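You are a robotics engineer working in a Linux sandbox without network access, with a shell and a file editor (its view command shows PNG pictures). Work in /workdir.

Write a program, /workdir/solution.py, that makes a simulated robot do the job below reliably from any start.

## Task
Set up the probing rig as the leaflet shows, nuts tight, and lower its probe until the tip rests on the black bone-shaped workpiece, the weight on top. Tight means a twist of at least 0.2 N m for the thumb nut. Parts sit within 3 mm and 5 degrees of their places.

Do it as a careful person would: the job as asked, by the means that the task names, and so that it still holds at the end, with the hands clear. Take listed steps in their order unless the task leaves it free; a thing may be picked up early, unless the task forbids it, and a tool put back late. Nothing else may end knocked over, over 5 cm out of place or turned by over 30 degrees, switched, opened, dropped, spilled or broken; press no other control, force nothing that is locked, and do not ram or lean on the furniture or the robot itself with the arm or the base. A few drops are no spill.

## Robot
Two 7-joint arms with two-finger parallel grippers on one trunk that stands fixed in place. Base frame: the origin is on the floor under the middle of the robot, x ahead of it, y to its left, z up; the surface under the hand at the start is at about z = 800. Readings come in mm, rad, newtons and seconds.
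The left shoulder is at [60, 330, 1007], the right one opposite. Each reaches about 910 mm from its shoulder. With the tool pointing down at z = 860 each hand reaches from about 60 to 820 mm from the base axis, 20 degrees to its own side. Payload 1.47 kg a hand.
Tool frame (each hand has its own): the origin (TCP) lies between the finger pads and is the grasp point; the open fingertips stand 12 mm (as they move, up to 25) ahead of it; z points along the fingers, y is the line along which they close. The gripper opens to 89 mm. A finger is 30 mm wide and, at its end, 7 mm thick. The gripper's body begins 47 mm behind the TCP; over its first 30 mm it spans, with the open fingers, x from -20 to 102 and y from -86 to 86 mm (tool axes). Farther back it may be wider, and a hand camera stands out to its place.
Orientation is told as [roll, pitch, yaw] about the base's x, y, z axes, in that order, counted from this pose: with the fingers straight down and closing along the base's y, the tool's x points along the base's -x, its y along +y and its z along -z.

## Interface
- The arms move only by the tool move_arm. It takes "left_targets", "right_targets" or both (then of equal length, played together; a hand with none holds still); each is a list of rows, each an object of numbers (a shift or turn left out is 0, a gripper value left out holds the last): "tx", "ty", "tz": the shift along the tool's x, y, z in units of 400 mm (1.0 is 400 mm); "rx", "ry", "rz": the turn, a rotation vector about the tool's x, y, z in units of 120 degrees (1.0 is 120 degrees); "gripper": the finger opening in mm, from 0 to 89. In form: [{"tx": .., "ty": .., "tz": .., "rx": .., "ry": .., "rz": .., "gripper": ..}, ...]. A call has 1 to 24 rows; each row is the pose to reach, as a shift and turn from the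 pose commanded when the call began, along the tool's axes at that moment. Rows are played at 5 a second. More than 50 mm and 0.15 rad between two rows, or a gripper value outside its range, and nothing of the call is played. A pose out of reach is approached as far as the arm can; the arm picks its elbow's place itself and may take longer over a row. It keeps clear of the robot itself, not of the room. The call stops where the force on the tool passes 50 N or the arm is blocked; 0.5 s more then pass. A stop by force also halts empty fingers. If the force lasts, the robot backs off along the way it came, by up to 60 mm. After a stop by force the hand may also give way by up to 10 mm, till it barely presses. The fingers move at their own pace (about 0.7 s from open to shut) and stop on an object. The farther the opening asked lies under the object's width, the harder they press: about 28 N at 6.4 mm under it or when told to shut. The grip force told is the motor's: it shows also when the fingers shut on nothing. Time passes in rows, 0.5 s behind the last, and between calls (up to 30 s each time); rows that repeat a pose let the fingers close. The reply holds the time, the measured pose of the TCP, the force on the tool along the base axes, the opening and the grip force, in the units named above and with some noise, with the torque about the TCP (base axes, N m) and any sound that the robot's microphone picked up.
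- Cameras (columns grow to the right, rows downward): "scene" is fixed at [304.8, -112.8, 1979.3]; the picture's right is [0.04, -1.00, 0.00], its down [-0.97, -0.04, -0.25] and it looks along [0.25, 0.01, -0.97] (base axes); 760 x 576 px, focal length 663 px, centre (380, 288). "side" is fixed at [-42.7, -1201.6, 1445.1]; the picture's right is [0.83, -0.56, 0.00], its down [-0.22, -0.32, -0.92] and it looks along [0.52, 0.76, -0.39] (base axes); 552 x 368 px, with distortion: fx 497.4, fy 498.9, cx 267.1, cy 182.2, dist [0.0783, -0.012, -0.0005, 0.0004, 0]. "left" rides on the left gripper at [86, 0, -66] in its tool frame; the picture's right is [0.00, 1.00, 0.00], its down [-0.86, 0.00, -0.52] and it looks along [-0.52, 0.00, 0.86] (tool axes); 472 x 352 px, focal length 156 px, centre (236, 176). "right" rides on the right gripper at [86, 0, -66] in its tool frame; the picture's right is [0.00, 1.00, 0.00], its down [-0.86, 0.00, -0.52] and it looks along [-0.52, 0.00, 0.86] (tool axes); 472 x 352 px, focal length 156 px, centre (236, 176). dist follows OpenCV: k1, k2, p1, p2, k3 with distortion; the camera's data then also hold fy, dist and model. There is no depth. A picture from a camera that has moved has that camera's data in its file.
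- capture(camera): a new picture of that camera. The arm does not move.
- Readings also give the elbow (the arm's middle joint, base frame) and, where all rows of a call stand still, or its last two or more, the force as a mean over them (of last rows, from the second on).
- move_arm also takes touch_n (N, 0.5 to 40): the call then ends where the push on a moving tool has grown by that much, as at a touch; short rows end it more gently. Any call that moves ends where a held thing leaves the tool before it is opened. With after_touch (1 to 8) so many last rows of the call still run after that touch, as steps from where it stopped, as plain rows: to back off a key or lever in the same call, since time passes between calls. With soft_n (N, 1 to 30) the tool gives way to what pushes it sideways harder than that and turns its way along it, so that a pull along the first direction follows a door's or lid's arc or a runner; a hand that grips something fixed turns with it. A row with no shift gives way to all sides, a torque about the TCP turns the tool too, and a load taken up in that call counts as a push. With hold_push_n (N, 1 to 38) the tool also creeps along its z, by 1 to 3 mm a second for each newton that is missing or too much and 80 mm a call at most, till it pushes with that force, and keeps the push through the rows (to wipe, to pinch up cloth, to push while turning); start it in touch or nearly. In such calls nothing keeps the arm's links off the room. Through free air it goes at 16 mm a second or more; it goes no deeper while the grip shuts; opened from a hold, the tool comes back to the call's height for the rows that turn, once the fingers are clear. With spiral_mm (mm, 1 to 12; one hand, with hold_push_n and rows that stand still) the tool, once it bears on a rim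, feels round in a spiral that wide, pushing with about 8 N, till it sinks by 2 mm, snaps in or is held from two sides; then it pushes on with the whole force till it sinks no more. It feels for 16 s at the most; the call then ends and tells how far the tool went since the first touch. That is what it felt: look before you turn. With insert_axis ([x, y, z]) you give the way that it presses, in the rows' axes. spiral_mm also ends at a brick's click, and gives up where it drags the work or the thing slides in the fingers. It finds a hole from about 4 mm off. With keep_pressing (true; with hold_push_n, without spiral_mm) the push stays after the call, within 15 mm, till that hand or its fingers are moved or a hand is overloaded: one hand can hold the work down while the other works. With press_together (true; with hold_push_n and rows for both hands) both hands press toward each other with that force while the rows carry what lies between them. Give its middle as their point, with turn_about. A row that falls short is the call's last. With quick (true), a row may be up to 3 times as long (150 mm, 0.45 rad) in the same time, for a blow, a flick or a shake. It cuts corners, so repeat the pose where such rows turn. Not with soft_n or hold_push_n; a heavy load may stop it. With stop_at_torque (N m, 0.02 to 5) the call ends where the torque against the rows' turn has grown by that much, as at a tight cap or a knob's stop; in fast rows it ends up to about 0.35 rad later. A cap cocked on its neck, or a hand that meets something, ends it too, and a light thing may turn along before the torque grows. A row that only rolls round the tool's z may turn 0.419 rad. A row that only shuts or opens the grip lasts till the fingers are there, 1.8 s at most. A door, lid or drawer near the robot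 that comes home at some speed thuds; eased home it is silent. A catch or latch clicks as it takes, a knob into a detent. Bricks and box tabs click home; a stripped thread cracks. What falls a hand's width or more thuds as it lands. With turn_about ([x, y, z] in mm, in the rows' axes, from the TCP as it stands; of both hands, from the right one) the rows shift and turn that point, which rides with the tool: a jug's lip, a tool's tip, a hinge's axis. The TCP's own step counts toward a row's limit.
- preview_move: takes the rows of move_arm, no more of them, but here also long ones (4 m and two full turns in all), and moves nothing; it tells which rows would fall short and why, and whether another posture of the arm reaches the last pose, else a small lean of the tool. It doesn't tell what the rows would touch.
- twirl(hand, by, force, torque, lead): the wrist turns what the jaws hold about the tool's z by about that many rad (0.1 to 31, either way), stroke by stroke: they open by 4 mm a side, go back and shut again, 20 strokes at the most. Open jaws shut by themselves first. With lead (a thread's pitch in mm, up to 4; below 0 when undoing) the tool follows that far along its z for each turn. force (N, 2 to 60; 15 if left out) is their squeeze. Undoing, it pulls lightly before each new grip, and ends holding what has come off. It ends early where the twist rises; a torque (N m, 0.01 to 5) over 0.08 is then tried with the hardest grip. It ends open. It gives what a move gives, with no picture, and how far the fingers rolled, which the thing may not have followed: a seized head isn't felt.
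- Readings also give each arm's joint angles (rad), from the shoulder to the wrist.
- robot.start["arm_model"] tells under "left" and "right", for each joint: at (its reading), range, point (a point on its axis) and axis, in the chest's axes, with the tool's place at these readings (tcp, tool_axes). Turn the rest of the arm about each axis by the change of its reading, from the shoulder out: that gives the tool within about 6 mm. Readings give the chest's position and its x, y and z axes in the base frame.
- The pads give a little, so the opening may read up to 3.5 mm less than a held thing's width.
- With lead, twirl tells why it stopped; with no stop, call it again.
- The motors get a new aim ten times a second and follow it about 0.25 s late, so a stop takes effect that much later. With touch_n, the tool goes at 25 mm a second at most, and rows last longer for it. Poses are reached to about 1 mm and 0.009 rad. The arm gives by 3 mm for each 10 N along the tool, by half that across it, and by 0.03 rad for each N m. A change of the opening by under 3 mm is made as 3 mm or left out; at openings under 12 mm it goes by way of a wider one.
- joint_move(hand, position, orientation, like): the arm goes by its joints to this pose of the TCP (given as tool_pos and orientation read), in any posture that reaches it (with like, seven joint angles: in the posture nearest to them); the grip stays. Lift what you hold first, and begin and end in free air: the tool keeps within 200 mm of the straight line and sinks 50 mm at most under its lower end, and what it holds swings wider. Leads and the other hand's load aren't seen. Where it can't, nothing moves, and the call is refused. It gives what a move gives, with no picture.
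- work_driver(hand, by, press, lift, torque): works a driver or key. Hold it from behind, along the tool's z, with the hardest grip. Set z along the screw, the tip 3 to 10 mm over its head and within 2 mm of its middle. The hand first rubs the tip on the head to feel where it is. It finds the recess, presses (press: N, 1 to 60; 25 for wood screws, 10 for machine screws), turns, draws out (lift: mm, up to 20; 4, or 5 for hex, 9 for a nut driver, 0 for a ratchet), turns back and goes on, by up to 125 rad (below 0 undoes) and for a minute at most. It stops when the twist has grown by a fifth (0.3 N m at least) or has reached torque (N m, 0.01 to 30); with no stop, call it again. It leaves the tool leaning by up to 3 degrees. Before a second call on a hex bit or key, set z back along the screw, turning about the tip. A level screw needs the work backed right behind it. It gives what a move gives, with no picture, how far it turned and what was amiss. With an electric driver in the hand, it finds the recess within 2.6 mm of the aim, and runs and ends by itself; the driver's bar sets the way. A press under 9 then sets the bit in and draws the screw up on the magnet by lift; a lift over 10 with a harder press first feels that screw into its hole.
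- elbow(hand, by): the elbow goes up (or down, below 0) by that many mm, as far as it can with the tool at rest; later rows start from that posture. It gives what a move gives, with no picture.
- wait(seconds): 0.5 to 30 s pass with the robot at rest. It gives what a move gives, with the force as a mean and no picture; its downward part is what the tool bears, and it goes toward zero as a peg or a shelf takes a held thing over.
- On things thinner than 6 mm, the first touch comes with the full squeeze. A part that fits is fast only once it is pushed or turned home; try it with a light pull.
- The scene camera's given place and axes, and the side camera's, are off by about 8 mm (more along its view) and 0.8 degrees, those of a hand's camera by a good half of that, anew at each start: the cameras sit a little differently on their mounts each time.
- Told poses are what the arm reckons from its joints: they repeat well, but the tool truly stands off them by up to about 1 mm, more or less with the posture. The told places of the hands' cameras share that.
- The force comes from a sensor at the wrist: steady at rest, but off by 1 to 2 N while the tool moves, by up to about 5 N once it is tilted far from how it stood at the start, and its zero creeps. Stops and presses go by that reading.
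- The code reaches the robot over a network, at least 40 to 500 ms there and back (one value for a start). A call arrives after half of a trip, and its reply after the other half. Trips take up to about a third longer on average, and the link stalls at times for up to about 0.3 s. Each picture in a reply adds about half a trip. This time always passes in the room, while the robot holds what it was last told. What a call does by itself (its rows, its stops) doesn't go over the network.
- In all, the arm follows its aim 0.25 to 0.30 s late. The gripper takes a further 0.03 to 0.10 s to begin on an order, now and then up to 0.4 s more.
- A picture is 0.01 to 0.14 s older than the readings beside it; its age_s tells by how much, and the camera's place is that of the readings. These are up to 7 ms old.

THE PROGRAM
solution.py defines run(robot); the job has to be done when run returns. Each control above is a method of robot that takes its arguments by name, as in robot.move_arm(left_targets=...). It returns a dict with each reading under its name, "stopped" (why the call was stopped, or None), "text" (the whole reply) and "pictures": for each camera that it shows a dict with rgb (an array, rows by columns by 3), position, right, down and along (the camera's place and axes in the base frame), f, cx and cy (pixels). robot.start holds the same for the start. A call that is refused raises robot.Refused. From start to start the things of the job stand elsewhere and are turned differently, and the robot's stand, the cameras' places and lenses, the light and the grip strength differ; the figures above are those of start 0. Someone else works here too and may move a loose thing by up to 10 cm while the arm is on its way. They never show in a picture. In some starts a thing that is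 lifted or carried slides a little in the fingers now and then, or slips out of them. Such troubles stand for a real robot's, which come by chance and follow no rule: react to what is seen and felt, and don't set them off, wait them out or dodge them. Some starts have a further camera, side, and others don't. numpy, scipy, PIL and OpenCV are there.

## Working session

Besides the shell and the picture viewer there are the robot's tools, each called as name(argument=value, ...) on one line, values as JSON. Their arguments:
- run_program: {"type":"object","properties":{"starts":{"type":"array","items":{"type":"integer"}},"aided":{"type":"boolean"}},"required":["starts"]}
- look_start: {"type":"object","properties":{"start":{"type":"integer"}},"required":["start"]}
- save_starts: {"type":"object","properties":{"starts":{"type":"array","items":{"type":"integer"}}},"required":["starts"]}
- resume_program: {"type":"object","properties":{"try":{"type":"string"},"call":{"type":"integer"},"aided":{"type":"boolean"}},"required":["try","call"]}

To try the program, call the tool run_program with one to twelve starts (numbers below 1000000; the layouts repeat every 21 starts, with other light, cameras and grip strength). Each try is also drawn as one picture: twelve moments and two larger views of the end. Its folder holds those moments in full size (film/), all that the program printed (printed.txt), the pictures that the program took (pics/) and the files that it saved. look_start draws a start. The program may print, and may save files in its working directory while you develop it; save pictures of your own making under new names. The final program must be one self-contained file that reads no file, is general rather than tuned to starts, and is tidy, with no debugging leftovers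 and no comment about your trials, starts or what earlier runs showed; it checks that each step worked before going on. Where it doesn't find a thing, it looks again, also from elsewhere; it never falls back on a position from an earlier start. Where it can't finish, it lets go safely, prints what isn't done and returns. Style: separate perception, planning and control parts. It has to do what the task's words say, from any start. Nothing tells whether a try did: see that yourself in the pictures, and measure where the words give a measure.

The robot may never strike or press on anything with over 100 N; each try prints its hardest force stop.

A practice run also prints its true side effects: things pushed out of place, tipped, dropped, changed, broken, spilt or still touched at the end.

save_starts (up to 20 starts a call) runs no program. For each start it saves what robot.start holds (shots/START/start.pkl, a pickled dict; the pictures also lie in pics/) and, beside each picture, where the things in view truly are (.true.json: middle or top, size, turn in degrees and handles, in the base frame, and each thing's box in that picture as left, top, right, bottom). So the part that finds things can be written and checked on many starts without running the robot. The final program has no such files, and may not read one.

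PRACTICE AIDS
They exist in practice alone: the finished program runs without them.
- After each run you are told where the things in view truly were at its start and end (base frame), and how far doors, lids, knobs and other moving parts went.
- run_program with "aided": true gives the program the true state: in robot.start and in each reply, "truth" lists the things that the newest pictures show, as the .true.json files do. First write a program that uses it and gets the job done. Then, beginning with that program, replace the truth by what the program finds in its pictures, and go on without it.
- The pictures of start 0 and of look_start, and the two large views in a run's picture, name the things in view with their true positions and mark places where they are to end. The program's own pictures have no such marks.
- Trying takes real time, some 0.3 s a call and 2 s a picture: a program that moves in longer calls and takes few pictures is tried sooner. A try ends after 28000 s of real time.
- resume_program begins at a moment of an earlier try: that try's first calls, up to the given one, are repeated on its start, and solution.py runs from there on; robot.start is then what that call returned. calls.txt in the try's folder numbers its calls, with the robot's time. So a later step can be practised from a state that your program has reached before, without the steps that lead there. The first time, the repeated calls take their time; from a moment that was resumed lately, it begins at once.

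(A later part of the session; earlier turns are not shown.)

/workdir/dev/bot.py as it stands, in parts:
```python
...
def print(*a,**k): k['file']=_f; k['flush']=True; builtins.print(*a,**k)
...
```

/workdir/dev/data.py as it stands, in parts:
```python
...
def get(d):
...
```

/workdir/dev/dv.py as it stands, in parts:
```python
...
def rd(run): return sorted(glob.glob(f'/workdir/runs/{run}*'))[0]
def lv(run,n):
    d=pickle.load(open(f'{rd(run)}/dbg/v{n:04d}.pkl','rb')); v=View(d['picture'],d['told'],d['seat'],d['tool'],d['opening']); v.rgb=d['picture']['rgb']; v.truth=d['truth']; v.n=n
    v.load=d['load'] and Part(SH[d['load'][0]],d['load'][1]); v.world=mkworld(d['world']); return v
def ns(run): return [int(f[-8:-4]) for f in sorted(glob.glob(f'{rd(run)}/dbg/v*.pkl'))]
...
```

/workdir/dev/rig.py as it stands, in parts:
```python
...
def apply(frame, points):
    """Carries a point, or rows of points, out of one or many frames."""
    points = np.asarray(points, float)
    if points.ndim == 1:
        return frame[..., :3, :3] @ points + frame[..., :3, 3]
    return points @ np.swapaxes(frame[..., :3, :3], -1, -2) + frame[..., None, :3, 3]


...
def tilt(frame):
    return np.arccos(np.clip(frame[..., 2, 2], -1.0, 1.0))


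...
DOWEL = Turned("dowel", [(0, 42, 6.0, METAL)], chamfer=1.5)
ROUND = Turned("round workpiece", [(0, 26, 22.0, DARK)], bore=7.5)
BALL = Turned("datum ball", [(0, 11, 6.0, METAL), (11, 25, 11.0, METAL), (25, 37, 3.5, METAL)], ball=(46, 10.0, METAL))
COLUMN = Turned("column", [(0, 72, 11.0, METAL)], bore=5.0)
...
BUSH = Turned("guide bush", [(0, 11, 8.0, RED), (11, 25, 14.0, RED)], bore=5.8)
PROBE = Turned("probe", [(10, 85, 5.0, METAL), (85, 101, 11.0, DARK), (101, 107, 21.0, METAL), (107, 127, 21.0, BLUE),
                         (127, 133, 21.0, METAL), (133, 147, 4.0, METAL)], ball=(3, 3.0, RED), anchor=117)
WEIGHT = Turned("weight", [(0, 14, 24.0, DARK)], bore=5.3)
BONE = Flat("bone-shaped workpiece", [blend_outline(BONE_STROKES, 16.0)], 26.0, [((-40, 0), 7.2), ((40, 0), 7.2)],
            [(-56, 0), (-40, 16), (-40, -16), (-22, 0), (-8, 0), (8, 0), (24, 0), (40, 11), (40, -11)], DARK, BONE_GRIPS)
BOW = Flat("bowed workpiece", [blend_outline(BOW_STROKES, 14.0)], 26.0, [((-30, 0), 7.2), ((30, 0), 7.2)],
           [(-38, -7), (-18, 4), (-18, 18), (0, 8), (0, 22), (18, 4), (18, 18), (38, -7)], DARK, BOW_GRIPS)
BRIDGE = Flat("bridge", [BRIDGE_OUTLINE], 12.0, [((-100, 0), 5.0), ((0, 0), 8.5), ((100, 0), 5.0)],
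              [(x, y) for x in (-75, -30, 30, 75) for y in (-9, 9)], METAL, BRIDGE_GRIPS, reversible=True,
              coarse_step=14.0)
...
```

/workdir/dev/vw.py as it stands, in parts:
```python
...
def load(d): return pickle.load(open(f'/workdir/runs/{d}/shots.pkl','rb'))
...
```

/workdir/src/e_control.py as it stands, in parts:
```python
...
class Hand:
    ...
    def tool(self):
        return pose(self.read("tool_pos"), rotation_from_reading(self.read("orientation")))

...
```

```bash
cd /workdir && cat src/e_control.py src/f_job.py dev/epi.py
```

```text
# ======================================================================================================================
# Control
# ======================================================================================================================


class Hand:
    """One arm with its gripper and camera."""

    def __init__(self, robot, name):
        self.robot, self.name, self.reply = robot, name, robot.start
        self.arm = Arm(robot.start, name)
        self.aim = self.tool
        self.mount = inverse(self.tool) @ told_camera(robot.start["pictures"][name])
        self.seat = np.eye(4)
        self.load = None
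        self.rest = pose([300.0, np.sign(self.arm.shoulder[1]) * 480.0, 1080.0], tool_rotation(0.0))

    def read(self, quantity):
        return np.array(self.reply[f"{self.name}_{quantity}"], float)

    @property
    def tool(self):
        return pose(self.read("tool_pos"), rotation_from_reading(self.read("orientation")))

    @property
    def joints(self):
        return self.read("joint angles")

    @property
    def opening(self):
        return float(self.read("width"))

    @property
    def load_skin(self):
        return apply(self.load.pose, self.load.shape.skin[::3]) if self.load else ()

    def call(self, control, aim, **arguments):
        """Makes a call and keeps track of the commanded pose; tells why the call stopped early, if it did."""
        try:
            self.reply = getattr(self.robot, control)(**arguments)
        except self.robot.Refused as refusal:
            raise Setback(f"{control} was refused: {refusal}") from refusal
        stopped = self.reply["stopped"]
        distance, angle = gap(aim, self.tool)
        self.aim = self.tool if stopped or distance > 2.5 or angle > 0.025 else aim
        return stopped

    def play(self, poses, openings=None, **options):
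        rows = []
        for k, step in enumerate(inverse(self.aim) @ np.array(poses)):
            values = np.r_[step[:3, 3] / 400.0, turn_vector(step[:3, :3]) / np.radians(120.0)]
            rows.append(dict(zip(("tx", "ty", "tz", "rx", "ry", "rz"), values.tolist())))
            if openings is not None:
                rows[-1]["gripper"] = float(openings[k])
        return self.call("move_arm", poses[-1], **{f"{self.name}_targets": rows}, **options)

    def line(self, target, step=25.0, **options):
        """Moves straight to a pose, in rows of about `step` mm."""
        distance, angle = gap(self.aim, target)
        count = int(np.clip(np.ceil(max(distance / step, angle / 0.1)), 1, 24))
        return self.play(between(self.aim, target, np.arange(1, count + 1) / count), **options)

    def feel(self, target, force=4.0, step=2.0, **options):
        """Moves straight to a pose until something resists; tells whether something did."""
        legs = int(gap(self.aim, target)[0] // (24 * step)) + 1
        return any(self.line(leg, step, touch_n=force, **options)
                   for leg in between(self.aim, target, np.arange(1, legs + 1) / legs))

    def glide(self, target):
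        """Moves straight to a pose through what should be free air."""
        if self.feel(target, 8.0, 5.0):
            raise Setback("the hand met something on its way")

    def grip(self, opening):
        self.play([self.aim] * 2, [opening] * 2)

    def wait(self, seconds=0.5):
        self.call("wait", self.aim, seconds=seconds)

    def travel(self, terrain, tool, joints):
        """Goes through free air to a pose in the given posture."""
        route = plan_route(self.arm, terrain, self.joints, joints, self.opening, self.load_skin)
        if route is None:
            raise Setback("there is no clear way for the arm")
        for posture, target in zip(route, [*self.arm.forward(np.array(route))[0][:-1], tool]):
            stopped = self.call("joint_move", target, hand=self.name, position=target[:3, 3].tolist(),
                                orientation=reading_from_rotation(target[:3, :3]).tolist(), like=posture.tolist())
            if stopped:
                raise Setback(f"the arm stopped on its way: {stopped}")

    def hover(self, terrain, stance, height):
        """Travels to a place at least so far over a stance."""
        self.travel(terrain, *plan_perch(self.arm, terrain, stance.tool, stance.joints, height, self.opening, self.load_skin))

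    def rise(self, terrain, height):
        """Goes straight up by `height`, and on until the arm is free to travel."""
        start, joints = self.aim, self.joints
        self.feel(raised(start, height), 20.0, 5.0)
        perch = plan_perch(self.arm, terrain, start, joints, height, self.opening, self.load_skin)[0]
        if gap(self.aim, perch)[0] > 3.0:
            self.feel(perch, 20.0, 5.0)

    def park(self, terrain):
        if gap(self.tool, self.rest)[0] > 20.0:
            self.travel(terrain, self.rest, self.arm.solve(self.rest[None])[0][0])

    def look(self):
        self.wait()
        picture = self.robot.capture(camera=self.name)["pictures"][self.name]
        return View(picture, self.tool @ self.mount, self.seat, self.tool, self.opening)

    def look_from(self, terrain, target, vantages):
        """Views of a point from each (turn from straight ahead, distance, lean) that the arm can get to."""
        views = []
        for turned, distance, lean in vantages:
            facing = np.arctan2(*(target - self.arm.shoulder)[1::-1]) + turned
            vantage = plan_view(self.arm, terrain, target, facing, distance, lean, self.opening, self.load_skin)
            if vantage is not None:
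                self.travel(terrain, *vantage)
                views.append(self.look())
        return views

    def slide_home(self, target, stroke):
        """Lowers the load until it bottoms, feeling round for the opening where it lands on a rim."""
        down = (target[:3, :3].T @ -UP).tolist()
        for _ in range(3):
            self.feel(raised(self.aim, target[2, 3] - 2.0 - self.aim[2, 3]))
            if self.tool[2, 3] - target[2, 3] < 2.0:
                return
            self.play([self.aim] * 2, hold_push_n=10.0, spiral_mm=4.0, insert_axis=down)
            self.aim = self.tool
            if self.tool[2, 3] - target[2, 3] < 2.0:
                return
        raise Setback(f"the {self.load.shape.name} did not go home")

    def screw_down(self):
        for _ in range(4):
            self.call("twirl", self.aim, hand=self.name, by=30.0, force=15.0, torque=0.35, lead=1.25)
            if "twist" in str(self.reply["stopped"]): break


# ======================================================================================================================
# The job
# ======================================================================================================================

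BASE_VANTAGES = [(0.0, 260.0, 0.3), (-2.2, 190.0, 0.0), (-1.2, 190.0, 0.5), (0.0, 190.0, 0.0), (1.2, 190.0, 0.5),
                 (2.2, 190.0, 0.0)]
TRAY_SIGHTS = [(-110, 190), (-10, 190), (85, 190), (85, 330), (-10, 330), (-110, 330), (-110, 470), (-10, 470), (85, 470)]
PICK_SKEWS = [(0.0, 0.0, 0.0)] + [(side * angle, 0.0, 0.7 + 8.0 * angle) for side in (-1, 1)
                                  for angle in (0.05, 0.1, 0.2, 0.4, 0.6)]
NUT_SKEWS = [(0.0, 0.0, 0.0)] + [(*(angle * way), 40.0 * angle) for angle in (0.025, 0.05) for way in circle(1.0, count=8)]


class Job:
    """Carries out the leaflet's steps, one hand at a time."""

    def __init__(self, robot):
        self.robot = robot
        self.hands = [Hand(robot, "left"), Hand(robot, "right")]
        self.arms = [hand.arm for hand in self.hands]
        self.world = None

    def take_turn(self, hand):
        """Gets the other hand out of the way."""
        for other in self.hands:
            if other is not hand:
                other.park(self.world.terrain())
        return hand

    def take_bearings(self):
        """Finds the bench, the base, the true seats of the hands' cameras, the trays and the parts."""
        for hand in self.hands:
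            hand.park(Terrain(TABLE_LEVEL + 170.0, []))
        picture = self.robot.capture(camera="scene")["pictures"]["scene"]
        self.world = World(View(picture, told_camera(picture)))
        for side, hand in enumerate(self.hands):
            self.take_turn(hand)
            self.survey_side(side, hand, self.find_base(hand))
        self.world.unexplored = []

    def find_base(self, hand):
        """Looks at the base from all round, which also shows how the hand's camera sits."""
        world = self.world
        views = hand.look_from(world.terrain(), world.base[:3, 3], BASE_VANTAGES)
        first = find_print(views[0], world.base, 35.0, np.radians([-3.0, 0.0, 3.0, 177.0, 180.0, 183.0]))
        guess = pose([*first.pose[:2, 3], world.base[2, 3]], about("z", heading(first.pose)))
        fits = [first] + [find_print(view, guess, 25.0, np.zeros(1)) for view in views[1:]]
        sightings = [(hand.name, view, found) for view, found in zip(views, fits) if found.support > 0.3]
        if len(sightings) < 3:
            raise Setback("the base's pattern was not made out")
        world.base, seats = calibrate(sightings, guess)
        hand.seat = seats[hand.name]
        for view in views:
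            view.correct(hand.seat)
        return views

    def survey_side(self, side, hand, views):
        world, sign = self.world, 1 - 2 * side
        terrain = world.terrain()
        for k, (x, y) in enumerate(TRAY_SIGHTS):
            views += hand.look_from(terrain, apply(world.bench, [x, sign * y, 10.0]), [(1.0 if k % 2 else -1.0, 180.0, 0.1)])
        world.trays[side] = find_plate(TRAY, views, world.bench @ pose([*TRAY_PLACES[side], 0.0]), 70.0, 0.15)
        world.bench = find_plate(BOARD, views, world.bench, 45.0, 0.05) if side == 0 else world.bench
        points = apply(world.bench, lattice(np.arange(-200.0, 150.0, 4.0), sign * np.arange(60.0, 600.0, 4.0), [0.0]))
        points = points[world.ground().height(points) < TABLE_LEVEL + 10.0]
        for shape in TRAY_PARTS[side]:
            world.search(shape, views, points)

    def plan(self, step):
        """Chooses a part for the step, and the first move for it."""
        world = self.world
        parts = sorted((part for part in world.loose if part.shape is step.shape),
                       key=lambda part: (abs(part.pose[2, 2]) < 0.95, -part.support))
        for part in parts:
            terrain = world.terrain(part)
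            goal = Station(step.shape, world.goal(step), self.arms, terrain, step.stroke + 8.0, RELEASE_GAP)
            spots = functools.cache(lambda: free_spots(world.bench, terrain, self.arms, part.centre, part.shape.size))
            rests = functools.cache(lambda lying: rest_stations(part.shape, spots(), self.arms, terrain, lying))
            for skews in (PICK_SKEWS[:1], PICK_SKEWS):
                source = Station(part.shape, part.pose, self.arms, terrain, 40.0, PICK_GAP, skews)
                move = plan_transfer(source, goal, rests)
                if move:
                    return part, move, move.target is goal
        raise Setback(f"there is no way to take the {step.shape.name}")

    def pick(self, hand, part, move):
        world = self.world
        width = move.source.grasps.widths[move.grasp]
        relative = inverse(part.pose) @ move.pick.tool
        over = apply(part.pose, part.shape.skin)[:, 2].max() + 6.0 - apply(move.pick.tool, hand_skin(round(width))[0])[:, 2].min()
        hand.grip(width + PICK_GAP)
        hand.hover(world.terrain(), move.pick, over + 35.0)
        views = [hand.look()]
        if world.gone(views) or not world.follow_part(part, views):
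            raise Setback("something has moved")
        hand.glide(raised(part.pose @ relative, over))
        views.append(hand.look())
        if not world.follow_part(part, views):
            raise Setback("something has moved")
        tool = part.pose @ relative
        hand.glide(raised(tool, over))
        if hand.feel(tool) and hand.tool[2, 3] - tool[2, 3] > 2.5:
            raise Setback("the fingers met something")
        slip = (inverse(hand.tool) @ tool)[:3, 3] * [1.0, 0.0, 1.0]
        hand.grip(0.0)
        if not width - 5.0 < hand.opening < width + 3.0:
            raise Setback("the fingers did not close on the part")
        hand.load = Part(part.shape, shifted(inverse(move.source.grasps.tools[move.grasp]), slip))
        world.loose.remove(part)
        hand.rise(world.terrain(), 50.0 if tilt(part.pose) < 0.1 and part.shape is PROBE else 20.0)

    def let_go(self, hand, top):
        """Opens the fingers and takes them up past the height `top`."""
        hand.grip(hand.opening + 2.5 + RELEASE_GAP)
        hand.load = None
        over = top + 6.0 - apply(hand.tool, hand_skin(round(hand.opening))[0])[:, 2].min()
        hand.glide(raised(hand.aim, over))

    def put_down(self, hand, move):
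        world, shape = self.world, hand.load.shape
        hand.hover(world.terrain(), move.place, 30.0)
        hand.load = fit_load(hand.load, hand.look())
        tool = move.place.part @ inverse(hand.load.pose)
        hand.glide(raised(tool, 6.0))
        hand.feel(raised(tool, -3.0), 2.5, 1.5)
        part = Part(shape, settled(shape, hand.tool @ hand.load.pose, world.ground()))
        world.loose.append(part)
        self.let_go(hand, apply(part.pose, shape.skin)[:, 2].max())
        hand.rise(world.terrain(), 20.0)

    def mount(self, hand, move, step):
        world = self.world
        turned = inverse(move.target.frame) @ move.place.part
        hand.hover(world.terrain(), move.place, step.stroke + 35.0)
        views = []
        for height in (6.0, 3.0):
            views.append(hand.look())
            hand.load = fit_load(hand.load, views[-1])
            if not world.follow_base(views, hand.load):
                raise Setback("the base has moved")
            world.follow_mates(step, views, hand.load)
            tool = world.goal(step) @ turned @ inverse(hand.load.pose)
            hand.glide(raised(tool, step.stroke + height))
        if step.shape is NUT:
            hand.feel(raised(tool, step.stroke - 6.0))
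            hand.screw_down()
        else:
            hand.slide_home(tool, step.stroke)
        self.let_go(hand, apply(world.base, step.place)[2] + step.shape.height)
        world.mounted[step] = inverse(world.base) @ world.goal(step)
        views = [hand.look()]
        hand.rise(world.terrain(), 35.0)
        views.append(hand.look())
        world.follow_base(views)
        found = world.fit_mounted(step, world.goal(step), views, leeway(1.0, 1.5, 0.02, 0.02))
        world.mounted[step] = inverse(world.base) @ found.pose

    def do(self, step):
        while step not in self.world.mounted:
            part, move, direct = self.plan(step)
            hand = self.take_turn(self.hands[move.arm])
            self.pick(hand, part, move)
            if direct:
                self.mount(hand, move, step)
            else:
                self.put_down(hand, move)

    def retire(self):
        for hand in self.hands:
            hand.park(self.world.terrain())


def run(robot):
    job = Job(robot)
    try:
        job.take_bearings()
        for step in STEPS:
            job.do(step)
        job.retire()
    except Setback as setback:
        print(f"Not done: {setback}")
import pickle,time,traceback,os,sys,json
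np.set_printoptions(precision=2,suppress=True,linewidth=220)
_real_run = run
_SH={s.name:s for s in (DOWEL,ROUND,BALL,COLUMN,NUT,BUSH,PROBE,WEIGHT,BONE,BOW,BRIDGE)}
_NM={'locating dowel':DOWEL,'bone-shaped workpiece':BONE,'bowed workpiece':BOW,'round workpiece':ROUND,'datum ball':BALL,'bridge column':COLUMN,'probe bridge':BRIDGE,'guide bush':BUSH,'plunger probe':PROBE,'probe weight':WEIGHT}
_ALL=list(STUDS)+STEPS
def run(robot):
    logf=open('log.txt','w'); D=dict(n=0,t=0,truth=None,pic=0,cpu=time.process_time(),depth=0); os.makedirs('dbg',exist_ok=True)
    def log(*a): print(f"[{D['n']} {D['t']:.0f}s c{time.process_time()-D['cpu']:.0f}]",*a,file=logf,flush=True)
    G=globals(); G['_log']=log
    cfg=json.load(open('/workdir/cfg.json')) if os.path.exists('/workdir/cfg.json') else {}
    state=None
    if robot.start['t']>1 and cfg.get('resume'):
        state=pickle.load(open(cfg['resume'],'rb')); D['n']=state['n']
    start=dict(state['start']) if state else robot.start
    if state: start.update({k:v for k,v in robot.start.items() if k not in('pictures','arm_model')})
    class Rec:
        Refused=robot.Refused
        def __getattr__(s,name):
            def f(**k):
                D['n']+=1
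                try: r=getattr(robot,name)(**k)
                except robot.Refused as e: log('REFUSED',name,e); raise
                if name=='capture':
                    D['pic']+=1; D['truth']=r.get('truth'); D['rgb']=r['pictures'][k['camera']]
                else: D['t']=r['t']
                return r
            return f
    Rec.start=start
    _call=Hand.call
    def call(self,control,aim,**k):
        st=_call(self,control,aim,**k); T=self.tool; r=self.reply
        o={a:(np.round(b,2) if a!='hand' else b) for a,b in k.items() if 'targets' not in a and a not in('position','orientation','like','hand','seconds')}
        rows=k.get(self.name+'_targets')
        log(self.name[0],control[:5],len(rows) if rows else '',*[f'{a}={b}' for a,b in o.items()],'at',T[:3,3].round(1),'err',(T[:3,3]-aim[:3,3]).round(1),(turn_vector(T[:3,:3]@aim[:3,:3].T)*1000).round(0),'F',self.read('contact_force').round(1),f'w{self.opening:.1f}',('STOP '+str(st).split('hand):')[-1].split(';')[0].replace('the force on the tool changed by as much as was asked','touch')) if st else '',('\n      '+' | '.join(l for l in r['text'].split('\n') if not l.startswith(('t:','left_','right_','chest')))[:900]+f" torque {self.read('wrist_torque')}") if control=='twirl' or 'spiral_mm' in k or 'sound' in r['text'] or 'heard' in r['text'] else '')
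        return st
    Hand.call=call
    _look=Hand.look
    def look(self):
        v=_look(self); v.n=D['n']; v.rgb=D['rgb']['rgb']; v.truth=D['truth']
        pickle.dump(dict(picture=D['rgb'],told=v.told,seat=self.seat,tool=v.tool,opening=v.opening,truth=D['truth'],load=self.load and (self.load.shape.name,self.load.pose),world=snap_world(D['job'].world)),open(f"dbg/v{D['n']:04d}.pkl",'wb'))
        return v
    Hand.look=look
    def terr(shape,P):
        if not D['truth']: return ''
        if shape in(BASE_PRINT,):
            T=[t for t in D['truth'] if 'base' in t['name']]
            return f"TRUTH {(P[:2,3]-T[0]['centre'][:2]).round(1)} yaw {np.degrees(heading(P)):.2f}/{T[0]['yaw']}" if T else ''
        T=[t for t in D['truth'] if _NM.get(t['name']) is shape]
        if not T: return ''
        c=apply(P,[0,0,shape.height/2]) if shape.round else apply(P,shape.anchor)
        t=min(T,key=lambda t:np.linalg.norm(c-t['centre'])); return f"TRUTH {(c-t['centre']).round(1)} tilt {np.degrees(tilt(P)):.1f}/{t['tilt']}"
    _fit=fit
    def fit_(shape,frame,views,*a,**k):
        f=_fit(shape,frame,views,*a,**k); who=sys._getframe(1).f_code.co_name
        if who=='refit_resting': who=sys._getframe(2).f_code.co_name
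        if who not in('refine','find_candidates','find_plate') and (who!='gone' or f.support<.3 and f.seen>60):
            log('  fit',who,shape.name[:6],f'sup {f.support:.2f} seen {f.seen:.0f}','moved',(apply(f.pose,shape.anchor)-apply(frame,shape.anchor)).round(1),(turn_vector(f.pose[:3,:3]@frame[:3,:3].T)*1000).round(0),terr(shape,f.pose))
        return f
    G['fit']=fit_
    def snap_world(w):
        return dict(base=w.base,bench=w.bench,trays=list(w.trays),loose=[(p.shape.name,p.pose,p.support) for p in w.loose],mounted={_ALL.index(s):P for s,P in w.mounted.items()},unexplored=w.unexplored,extra={k:v for k,v in vars(w).items() if k not in('base','bench','trays','loose','mounted','unexplored') and isinstance(v,(int,float,np.ndarray))})
    _do=Job.do
    def do(self,step):
        if step in self.world.mounted: return _do(self,step)
        i=STEPS.index(step); log('=== STEP',i,step.shape.name)
        pickle.dump(dict(n=D['n'],start={k:v for k,v in start.items() if k!='truth'},world=snap_world(self.world),hands=[(h.seat,h.mount,h.aim) for h in self.hands]),open(f'dbg/step{i:02d}.pkl','wb'))
        if i>cfg.get('last',99): raise SystemExit
        if not cfg.get('skip'): return _do(self,step)
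        try: return _do(self,step)
        except Setback:
            for h in self.hands:
                if h.load: self.let_go(h,h.tool[2,3]+20); h.rise(self.world.terrain(),30.); self.world.mounted[step]=pose(step.place)
    Job.do=do
    _plan=Job.plan
    def plan(self,step):
        r=_plan(self,step); part,m,direct=r[:3]; L=lambda T:np.degrees(np.arccos(-T[2,2]))*np.sign(T[2,0]+1e-3)
        log('PLAN',part.shape.name,part.centre.round(0),f'tilt {np.degrees(tilt(part.pose)):.0f} sup {part.support:.2f}','LR'[m.arm],f'cost {m.cost:.1f} grasp {m.source.grasps.costs[m.grasp]:.2f} lean {L(m.pick.tool):.0f}>{L(m.place.tool):.0f}','direct' if direct else ('via',m.target.frame[:3,3].round(0),round(np.degrees(tilt(m.target.frame)))))
        return r
    Job.plan=plan
    _tb=Job.take_bearings
    def tb(self):
        D['job']=self
        if not state:
            _tb(self); log('FOUND',*[f'{p.shape.name[:4]} {p.centre.round(0)} {p.support:.2f};' for p in self.world.loose]); return
        s=state['world']; w=self.world=World.__new__(World); w.base,w.bench,w.trays,w.unexplored=s['base'],s['bench'],s['trays'],s['unexplored']; vars(w).update(s['extra'])
        w.loose=[Part(_SH[n],P,u) for n,P,u in s['loose']]; w.mounted={_ALL[i]:P for i,P in s['mounted'].items()}
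        for h,(seat,mount,aim) in zip(self.hands,state['hands']): h.seat,h.mount,h.aim=seat,mount,aim
    Job.take_bearings=tb
    _si=Setback.__init__
    def si(self,*a): log('SETBACK',*a); _si(self,*a)
    Setback.__init__=si
    try: _real_run(Rec())
    except SystemExit: pass
    except Exception: traceback.print_exc(); traceback.print_exc(file=logf)
    log('END')
```

```bash
cd /workdir && sed -n 60,82p src/b_shapes.py; sed -n 262,275p src/c_perception.py; cat lg.py; cat dev/dv.py; ls runs; cat summ.py
```

```text
        self.grips = [Grip((0.0, 0.0), 0.0, 2 * self.radius, widest[0][0], widest[-1][1], 1.75 if self.reversible else np.pi)]
        self.core = np.vstack([at_height(circle(0.6 * radius, count=4), z) for low, high, radius in self.solids
                               for z in spaced(low + 2.0, high - 2.0, 6.0)])
        views = [self._seen_from(self.anchor + 170.0 * np.array([np.cos(e), 0.0, np.sin(e)]), self.size / 3.5)
                 for e in self.ELEVATIONS]
        self.table = [np.float32([view[k] for view in views]) for k in range(5)]
        self.tones = views[0][5]

    def contains(self, points):
        radii, heights = np.hypot(points[:, 0], points[:, 1]), points[:, 2]
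        return np.any([(heights > low) & (heights < high) & (radii < radius) for low, high, radius in self.solids], 0)

    def marks(self, eyes, fine):
        azimuth = np.arctan2(eyes[:, 1], eyes[:, 0])
        reach = np.hypot(eyes[:, 0], eyes[:, 1])
        if fine:
            *arrays, tones = self._seen_from(np.array([reach[0], 0.0, eyes[0, 2]]), 1.8)
            points, tangents, lengths, spots, weights = (array[None] for array in arrays)
        else:
            elevation = np.arctan2(eyes[:, 2] - self.anchor[2], reach)
            index = np.clip((elevation / np.pi + 0.5) * len(self.ELEVATIONS), 0, len(self.ELEVATIONS) - 1).astype(int)
            points, tangents, lengths, spots, weights = (array[index] for array in self.table)
            tones = self.tones
    poses = poses[dark > 0.6]
    if not len(poses):
        return []
    poses = poses[best_apart(shape, poses, score(shape, poses, [view], wide=True), 8, 25.0, 0.2)]
    poses, scores = climb(shape, poses, [view], np.array([4, 4, 6, 0, 0, 3.0 / shape.size]), rounds=8)
    return [poses[k] for k in np.argsort(-scores)]


def find_print(view, guess, reach, angles):
    """Fits the base's printed pattern in one picture, searching round a guess."""
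    poses = around(guess, np.zeros(3), reach, 2.5, angles)
    poses = poses[best_apart(BASE_PRINT, poses, score(BASE_PRINT, poses, [view], wide=True), 4, 6.0, 0.1)]
    poses, scores = climb(BASE_PRINT, poses, [view], np.array([2, 2, 4, 0.01, 0.01, 0.02]), rounds=8, tries=60)
    return fit(BASE_PRINT, poses[scores.argmax()], [view], leeway(9.0, 9.0, 0.03, 0.05), play=0.0)
import sys,glob,re
def err(l):
    m=re.search(r'TRUTH \[([^\]]*)\]',l)
    return max(abs(float(x)) for x in m.group(1).split()) if m else 0
for d in sorted(glob.glob(f'runs/{sys.argv[1]}*')):
    print('#####',d); L=open(d+'/log.txt').read().split('\n'); mode=sys.argv[2] if len(sys.argv)>2 else 's'
    if mode in('s','S'):
        out=''
        for l in L:
            n=l[1:].split(' ')[0]
            if '=== STEP' in l: out+='\n'+l.split('STEP')[1][:9]+f'@{n}'
            elif 'PLAN' in l: out+=' '+re.sub(r'.*tilt (\d+) sup \S+ (\w) cost (\S+) grasp \S+ lean (\S+) (.{3}).*',r'[t\1 \2\3 \4 \5]',l).replace(' 0>0 dir','').replace(' dir','').replace('t0 ','')
            elif 'SETBACK' in l: out+=f' !{n} '+l.split('SETBACK')[1][:70]
            elif 'spiral' in l: out+=f' spiral@{n}'
            elif 'NOTE' in l: out+=f' {n}:'+l.split('NOTE')[1][:90]
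            elif 'Error' in l: out+=' '+l[:100]
            elif ' END' in l: out+='\n'+l
            elif mode=='S' and ' fit ' in l and err(l)>2.5: out+=f" {l.split()[4][:9]}@{n}e{err(l):.0f}"
        print(out[1:])
    else:
        a,b=int(sys.argv[2]),int(sys.argv[3]); on=False
        for l in L:
            if l.startswith('['): on=a<=int(l[1:].split(' ')[0])<=b
            if on and ' wait ' not in l and not('joint' in l and 'STOP' not in l and len(sys.argv)<5): print(re.sub(r' +',' ',re.sub(r'^\[(\d+) \S+ \S+\]',r'\1',l)).replace('[ ','[').replace(' ]',']').replace('touch_n=','t').replace('move_','m').replace('. ',' ').replace('.]',']')[:260])
from rig import *
import rig,pickle,glob,sys,time,os
from data import draw,zoom,NAMES,SH
from vw import sheet
np.set_printoptions(precision=2,suppress=True,linewidth=200)
ALL=list(STUDS)+STEPS
def mkworld(s):
    w=World.__new__(World); w.base,w.bench,w.trays,w.unexplored=s['base'],s['bench'],s['trays'],s['unexplored']; vars(w).update(s['extra'])
    w.loose=[Part(SH[n],P,u) for n,P,u in s['loose']]; w.mounted={ALL[i]:P for i,P in s['mounted'].items()}; return w
def rd(run): return sorted(glob.glob(f'/workdir/runs/{run}*'))[0]
def lv(run,n):
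    d=pickle.load(open(f'{rd(run)}/dbg/v{n:04d}.pkl','rb')); v=View(d['picture'],d['told'],d['seat'],d['tool'],d['opening']); v.rgb=d['picture']['rgb']; v.truth=d['truth']; v.n=n
    v.load=d['load'] and Part(SH[d['load'][0]],d['load'][1]); v.world=mkworld(d['world']); return v
def ns(run): return [int(f[-8:-4]) for f in sorted(glob.glob(f'{rd(run)}/dbg/v*.pkl'))]
def items(v): return [(p.shape,p.pose) for p in v.world.things()]+([(v.load.shape,v.tool@v.load.pose,(0,0,255))] if v.load else [])
if __name__=='__main__':
    run=sys.argv[1]; mode=sys.argv[2]; ims=[]
    for n in map(int,sys.argv[3:]):
        v=lv(run,n)
        if mode[0]=='h': ims.append(zoom(v,items(v) if mode=='h' else [],apply(v.tool,[0,0,25.]),55,400))
        else: ims.append(draw(v,items(v) if mode=='f' else [],1.5))
    sheet(ims,min(len(ims),3 if mode[0]=='h' else 2),'a.png')
003_start0
004_start0
005_start21
005_start24
005_start27
006_start21
007_start42
007_start49
008_start64
008_start66
008_start67
008_start68
008_start69
008_start71
008_start73
008_start77
008_start78
008_start79
008_start81
008_start83
009_start0
010_start0
010_start1
010_start3
010_start5
import json,pickle,glob,sys
for s in map(int,sys.argv[1:]):
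  T={}
  for f in glob.glob(f'shots/{s}/pics/*.true.json'):
    for t in json.load(open(f))['things']: T[(t['name'],tuple(t['centre']))]=t
  st=pickle.load(open(f'shots/{s}/start.pkl','rb'))
  print('==',s,list(st['pictures']),st['pictures']['scene']['position'],st['pictures']['scene']['f'],st['pictures']['left']['f'],st['pictures']['right']['f'],st['left_tool_pos'],st['right_tool_pos'])
  print('; '.join(f"{t['name'].split()[0][:4]}{t['name'].split()[-1][:3]} {int(t['centre'][0])},{int(t['centre'][1])},{int(t['centre'][2])} y{int(t['yaw'])} t{t['tilt']}" for k,t in sorted(T.items())))
```

```bash
cd /workdir && python3 lg.py 010 S; sed -n 82,100p src/b_shapes.py; ls runs/010_start0 runs/010_start0/film | head -40
```

```text
##### runs/010_start0
find_prin@21e12 find_prin@21e10 find_prin@21e13 find_prin@21e13 find_prin@21e11 find_prin@21e13
 0 dowel@102 [L0.5 10>10] fit_load@121e11 fit_mount@130e13
 1 dowel@130 [L0.3] fit_load@149e3 spiral@152 spiral@154
 2 dowel@161 [L0.2] fit_load@181e10
 3 dowel@190 [L0.3] spiral@211
 4 dowel@218 [L0.2]
 5 round @245 [L0.2]
 6 bowed @274 [L0.5] gone@278e59 !278  something has moved
 7 bone-s@278 [t6 L1.5 5>10] fit_mount@294e13 fit_mount@297e13 spiral@300 spiral@302 spiral@304 !304  the bone-shaped workpiece did not go home
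 8 datum @307 [L0.6] spiral@328
 9 column@335 [R0.8] !348  the arm stopped on its way: stopped (right hand): the held thing left
 10 colum@351 [R0.8]
 11 bridg@381 [R0.5] gone@385e3 fit_load@397e226 fit_load@400e226 fit_mount@409e226
 12 thumb@409 [R0.5]
 13 thumb@443 [t6 R1.1 -4>-5]
 14 guide@475 [R0.6] fit_mount@491e226 fit_mount@494e226 fit_mount@503e72
 15 probe@503 [t93 R1.7 -3>90] follow_pa@507e3 follow_pa@510e3 !519  the base has moved
 16 weigh@522 [R0.6] fit_mount@538e70 fit_mount@541e71 fit_mount@550e127
[551 1178s c62] END
##### runs/010_start1
find_prin@21e4 find_prin@21e3 find_prin@21e5 find_prin@21e4 find_prin@72e3 find_prin@72e3 find_prin@72e3
 0 dowel@104 [L0.3] fit_load@124e3 spiral@127 spiral@129
 1 dowel@136 [L0.4]
 2 dowel@166 [L0.3]
 3 dowel@195 [L0.2]
 4 dowel@223 [t90 R4.0 -20>70] !237  joint_move was refused: it found no way there; nothing moved
 5 round @240 [L0.3] fit_load@258e3 fit_mount@258e64 fit_mount@261e64 fit_mount@270e3
 6 bowed @270 [L0.4]
 7 bone-s@300 [t9 L1.6 8>5]
 8 datum @328 [L0.6]
 9 column@357 [R1.3 20>20]
 10 colum@387 [t90 R2.5 -15>75]
 11 bridg@418 [R0.6] gone@424e4 !424  something has moved
 12 thumb@424 [R1.1 15>15]
 13 thumb@456 [t23 R1.1 13>-10] gone@461e4
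 14 guide@488 KeyError: Step(shape=<<run_path>.Flat object at 0x7fd502790f50>, place=(0.0, 40.0, 72.0), stroke=26.
[488 868s c69] END
##### runs/010_start3
find_prin@70e4 find_prin@70e3 find_prin@70e4
 0 dowel@104 [L0.3]
 1 dowel@133 [L0.4]
 2 dowel@161 [L0.2]
 3 dowel@190 [L0.2] fit_load@210e10
 4 dowel@219 [L0.3] spiral@243
 5 round @250 [L0.2]
 6 bowed @280 [L0.9]
 7 bone-s@309 [t10 L1.7 10>5]
 8 datum @338 [L0.8]
 9 column@367 [R0.9 5>5]
 10 colum@398 [R1.5 15>15] !410  there is no clear way for the arm
 11 bridg@413 [R0.6 5>5]
 12 thumb@443 [R1.0]
 13 thumb@477 [R2.3 -25>-25] !494  joint_move was refused: it found no way there; nothing moved
 14 guide@497 [R0.4] fit_load@514e427 fit_mount@514e7 fit_load@517e428 fit_mount@517e7 fit_mount@526e427
 15 probe@526 [R0.2] fit_load@542e4 fit_mount@542e427 fit_load@545e4 fit_mount@545e427 fit_mount@555e24
 16 weigh@555 [t13 R0.8 13>0] fit_mount@569e24 fit_mount@572e24 fit_mount@581e178
[582 1212s c50] END
##### runs/010_start5
find_prin@21e6 find_prin@21e8 find_prin@21e7 find_prin@21e6 find_prin@21e7 find_prin@21e8
 0 dowel@108 [L0.3] spiral@131 spiral@133
 1 dowel@140 [L0.5] spiral@165 spiral@167
 2 dowel@174 [L0.2]
 3 dowel@203 [L0.2] spiral@225
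 4 dowel@232 [t49 R2.3 11>50] !249  joint_move was refused: it found no way there; nothing moved
 5 round @252 [L0.3] fit_mount@270e6 fit_mount@273e6 spiral@276 spiral@278 spiral@280 !280  the round workpiece did not go home
 6 bowed @283 [L0.4]
 7 bone-s@313 [L1.1 10>10]
 8 datum @342 [t90 L4.1 -20>70] spiral@365
 9 column@372 [R1.3 15>15]
 10 colum@403 [t90 L2.5 -15>75] !417  joint_move was refused: it found no way there; nothing moved
 11 bridg@420 !420  there is no way to take the bridge
 12 thumb@420 [L0.5] gone@424e12 !424  something has moved
 13 thumb@424 [L0.5] gone@428e13 !428  something has moved
 14 guide@428 KeyError: Step(shape=<<run_path>.Flat object at 0x7fc230a2cf50>, place=(0.0, 40.0, 72.0), stroke=26.
[428 884s c67] END
            tones = self.tones
        spin = np.zeros((len(eyes), 3, 3), np.float32)
        spin[:, 0, 0] = spin[:, 1, 1] = np.cos(azimuth)
        spin[:, 0, 1], spin[:, 1, 0], spin[:, 2, 2] = np.sin(azimuth), -np.sin(azimuth), 1.0
        return Marks(points @ spin, tangents @ spin, lengths, spots @ spin, weights, tones)

    def _seen_from(self, eye, step):
        """Rims, limbs and colour spots as seen from an eye in the x-z plane."""
        edges, spots = [], []

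        def add_ring(height, radius, shown=True):
            ring = circle(1.0, count=max(8, 2 * int(np.pi * radius / step)))
            edges.append((at_height(ring * radius, height), at_height(ring[:, ::-1] * [-1, 1], 0.0),
                          np.full(len(ring), shown * 2 * np.pi * radius / len(ring))))

        for height, radius in sorted({(z, r) for low, high, r, _ in self.sections for z in (low, high)}):
            add_ring(height, radius)
        if self.bore:
            add_ring(self.sections[-1][1], self.bore, eye[2] > self.height)
runs/010_start0:
calls.txt
dbg
film
film.png
log.txt
pics
printed.txt
solution.py

runs/010_start0/film:
00_0s.png
01_30s.png
02_69s.png
03_115s.png
04_171s.png
05_267s.png
06_347s.png
07_479s.png
08_669s.png
09_864s.png
10_1044s.png
11_1179s.png
```

View /workdir/start0/pics/000_scene.png

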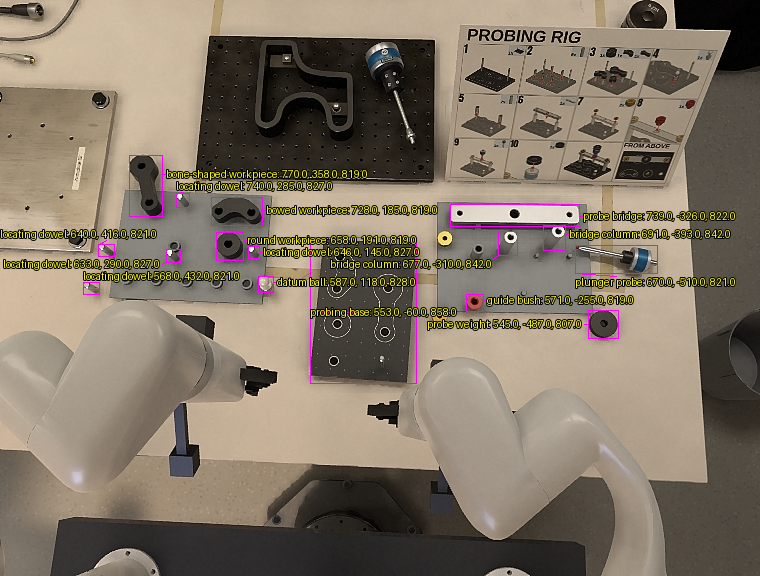

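```bash
cd /workdir && cat > dev/l1.py <<'EOF'
from dv import *
import json
NM={'locating dowel':DOWEL,'bone-shaped workpiece':BONE,'bowed workpiece':BOW,'round workpiece':ROUND,'datum ball':BALL,'bridge column':COLUMN,'probe bridge':BRIDGE,'guide bush':BUSH,'plunger probe':PROBE,'probe weight':WEIGHT}
def terr(v,shape,P):
    T=[t for t in (v.truth or []) if NM.get(t['name']) is shape]
    if not T: return None,None
    c=apply(P,[0,0,shape.height/2]) if shape.round else apply(P,shape.anchor)
    t=min(T,key=lambda t:np.linalg.norm(c-t['centre'])); return c-t['centre'],t['tilt']
if __name__=='__main__':
  for run in sys.argv[1:]:
    for n in ns(run):
        d=pickle.load(open(f'{rd(run)}/dbg/v{n:04d}.pkl','rb'))
        if not d['load']: continue
        v=lv(run,n); e,t=terr(v,v.load.shape,v.tool@v.load.pose)
        if e is None: continue
        print(run,n,v.load.shape.name[:6],'w%.1f'%v.opening,'prior err',e.round(1),'tilt %.1f/%.1f'%(np.degrees(tilt(v.tool@v.load.pose)),t),'z%.0f'%v.tool[2,3])
EOF
cd dev && python3 l1.py 010_start0 010_start1 010_start5 | cut -c1-110
```

```text
010_start0 118 dowel w12.0 prior err [ 0.8  0.4 -0.3] tilt 0.2/0.0 z897
010_start0 121 dowel w12.0 prior err [ 1.  -0.7 -1.5] tilt 0.3/9.0 z870
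010_start0 146 dowel w12.0 prior err [1.1 0.2 0.6] tilt 0.2/0.0 z901
010_start0 149 dowel w12.0 prior err [2.1 0.  1.2] tilt 0.2/0.0 z871
010_start0 178 dowel w12.0 prior err [ 0.3  0.7 -0. ] tilt 0.2/0.0 z895
010_start0 181 dowel w12.0 prior err [0.5 0.7 0. ] tilt 0.2/0.0 z866
010_start0 205 dowel w12.0 prior err [0.8 0.7 0.5] tilt 0.2/0.0 z898
010_start0 208 dowel w12.0 prior err [ 1.8 -0.1  2.2] tilt 0.3/0.0 z867
010_start0 233 dowel w12.0 prior err [-0.1  0.8  0. ] tilt 0.1/0.0 z895
010_start0 236 dowel w12.0 prior err [-1.3  1.8  0.1] tilt 0.1/7.0 z866
010_start0 262 round  w44.0 prior err [-0.6  0.9  0.2] tilt 0.2/0.0 z910
010_start0 265 round  w44.0 prior err [-1.1  1.2 -0.8] tilt 0.2/0.0 z882
010_start0 294 bone-s w22.4 prior err [0.5 1.2 0.6] tilt 0.2/0.0 z924
010_start0 297 bone-s w22.4 prior err [0.6 0.7 0.3] tilt 0.1/1.0 z895
010_start0 322 datum  w22.0 prior err [-0.1  0.5  0.3] tilt 0.1/0.0 z893
010_start0 325 datum  w22.0 prior err [-0.2  1.8 -0.9] tilt 0.3/0.0 z864
010_start0 367 column w22.0 prior err [-0.2  0.5 -0.4] tilt 0.3/1.0 z1028
010_start0 370 column w22.0 prior err [0.  0.3 0.9] tilt 0.1/0.0 z999
010_start0 397 bridge w0.0 prior err [-188.2  225.8  135. ] tilt 0.1/0.0 z971
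010_start0 400 bridge w0.0 prior err [-188.3  225.7  105.9] tilt 0.1/0.0 z958
010_start0 491 guide  w28.1 prior err [ 0.3 -0.3  0.3] tilt 0.1/0.0 z976
010_start0 494 guide  w28.1 prior err [ 0.4  0.  -1.3] tilt 0.1/0.0 z949
010_start0 519 probe w42.0 prior err [-0.7  3.2  0.2] tilt 0.0/3.0 z1069
010_start0 538 weight w48.0 prior err [-1.2 -0.7  0.2] tilt 0.2/0.0 z1052
010_start0 541 weight w48.0 prior err [-1.4 -0.7 -1.7] tilt 0.2/1.0 z1024
010_start1 121 dowel w11.9 prior err [-1.3 -0.7  0.3] tilt 0.2/0.0 z901
010_start1 124 dowel w11.9 prior err [-1.2 -0.6  0.8] tilt 0.2/2.0 z871
010_start1 154 dowel w11.9 prior err [-1.2 -0.6 -0.2] tilt 0.1/1.0 z901
010_start1 157 dowel w11.9 prior err [-2.2 -0.6 -0.1] tilt 0.2/3.0 z873
010_start1 183 dowel w11.9 prior err [-1.6 -1.   0.4] tilt 0.2/0.0 z895
010_start1 186 dowel w11.9 prior err [-1.5 -0.6  0.4] tilt 0.1/3.0 z866
010_start1 211 dowel w11.9 prior err [-1.5 -0.8  0.8] tilt 0.2/0.0 z895
010_start1 214 dowel w11.9 prior err [-0.4 -1.6  0.6] tilt 0.2/0.0 z866
010_start1 258 round  w43.9 prior err [-2.7 -0.3  0.6] tilt 0.2/0.0 z911
010_start1 261 round  w43.9 prior err [-2.1 -0.6 -1.7] tilt 0.0/1.0 z883
010_start1 288 bowed  w36.0 prior err [-1.7  0.1 -0.1] tilt 0.0/0.0 z911
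010_start1 291 bowed  w36.0 prior err [-1.8 -1.2 -0.5] tilt 0.2/1.0 z884
010_start1 316 bone-s w22.3 prior err [-1.2 -1.2  0.5] tilt 0.0/1.0 z925
010_start1 319 bone-s w22.3 prior err [-1.  -0.9 -0.7] tilt 0.1/1.0 z897
010_start1 345 datum  w21.6 prior err [-1.6 -0.5  0.3] tilt 0.2/0.0 z893
010_start1 348 datum  w21.6 prior err [-2.2 -0.5 -0.7] tilt 0.2/0.0 z864
010_start1 373 column w22.0 prior err [-0.2 -0.6 -0.2] tilt 0.1/0.0 z1026
010_start1 376 column w22.0 prior err [-0.6  0.5 -0.4] tilt 0.3/0.0 z997
010_start1 404 column w21.6 prior err [ 0.5 -0.4 -0.7] tilt 0.2/180.0 z1009
010_start1 407 column w21.6 prior err [ 0.  -0.6 -0.7] tilt 0.1/180.0 z981
010_start5 125 dowel w12.0 prior err [ 0.  -0.5  0.6] tilt 0.1/0.0 z900
010_start5 128 dowel w12.0 prior err [ 0.3 -0.5  0.3] tilt 0.2/0.0 z870
010_start5 159 dowel w12.0 prior err [ 0.5 -0.4 -0.1] tilt 0.2/0.0 z901
010_start5 162 dowel w12.0 prior err [ 0.3  0.  -0.3] tilt 0.3/0.0 z872
010_start5 191 dowel w12.0 prior err [ 0.2 -0.5  0.3] tilt 0.2/0.0 z895
010_start5 194 dowel w12.0 prior err [ 1.3 -0.6  1. ] tilt 0.2/0.0 z864
010_start5 219 dowel w12.0 prior err [ 0.  -0.7  0.3] tilt 0.2/0.0 z895
010_start5 222 dowel w12.0 prior err [-0.1  0.3  0.3] tilt 0.1/0.0 z866
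010_start5 270 round  w43.5 prior err [-0.2 -0.4  0.3] tilt 0.0/0.0 z911
010_start5 273 round  w43.5 prior err [-0.7 -0.1 -1.5] tilt 0.2/0.0 z884
010_start5 301 bowed  w35.9 prior err [-0.2 -0.2  0.8] tilt 0.0/0.0 z912
010_start5 304 bowed  w35.9 prior err [-0.3 -0.3 -1.3] tilt 0.1/1.0 z884
010_start5 330 bone-s w22.4 prior err [-0.1 -0.2  0.2] tilt 0.2/0.0 z922
010_start5 333 bone-s w22.4 prior err [-0.1 -0.4 -0.2] tilt 0.3/1.0 z893
010_start5 359 datum  w22.0 prior err [-0.5  0.   0.7] tilt 0.2/2.0 z888
010_start5 362 datum  w22.0 prior err [-0.4 -0.7  1.3] tilt 0.1/2.0 z859
010_start5 389 column w21.7 prior err [-0.5  0.2 -0.1] tilt 0.1/0.0 z1029
010_start5 392 column w21.7 prior err [ 0.2 -0.1 -0.6] tilt 0.1/0.0 z1000
```

```bash
cd /workdir/dev && python3 dv.py 010_start0 h0 118 121 146 149 178 181 && ls ../pics/a.png
```

```text
../pics/a.png
```

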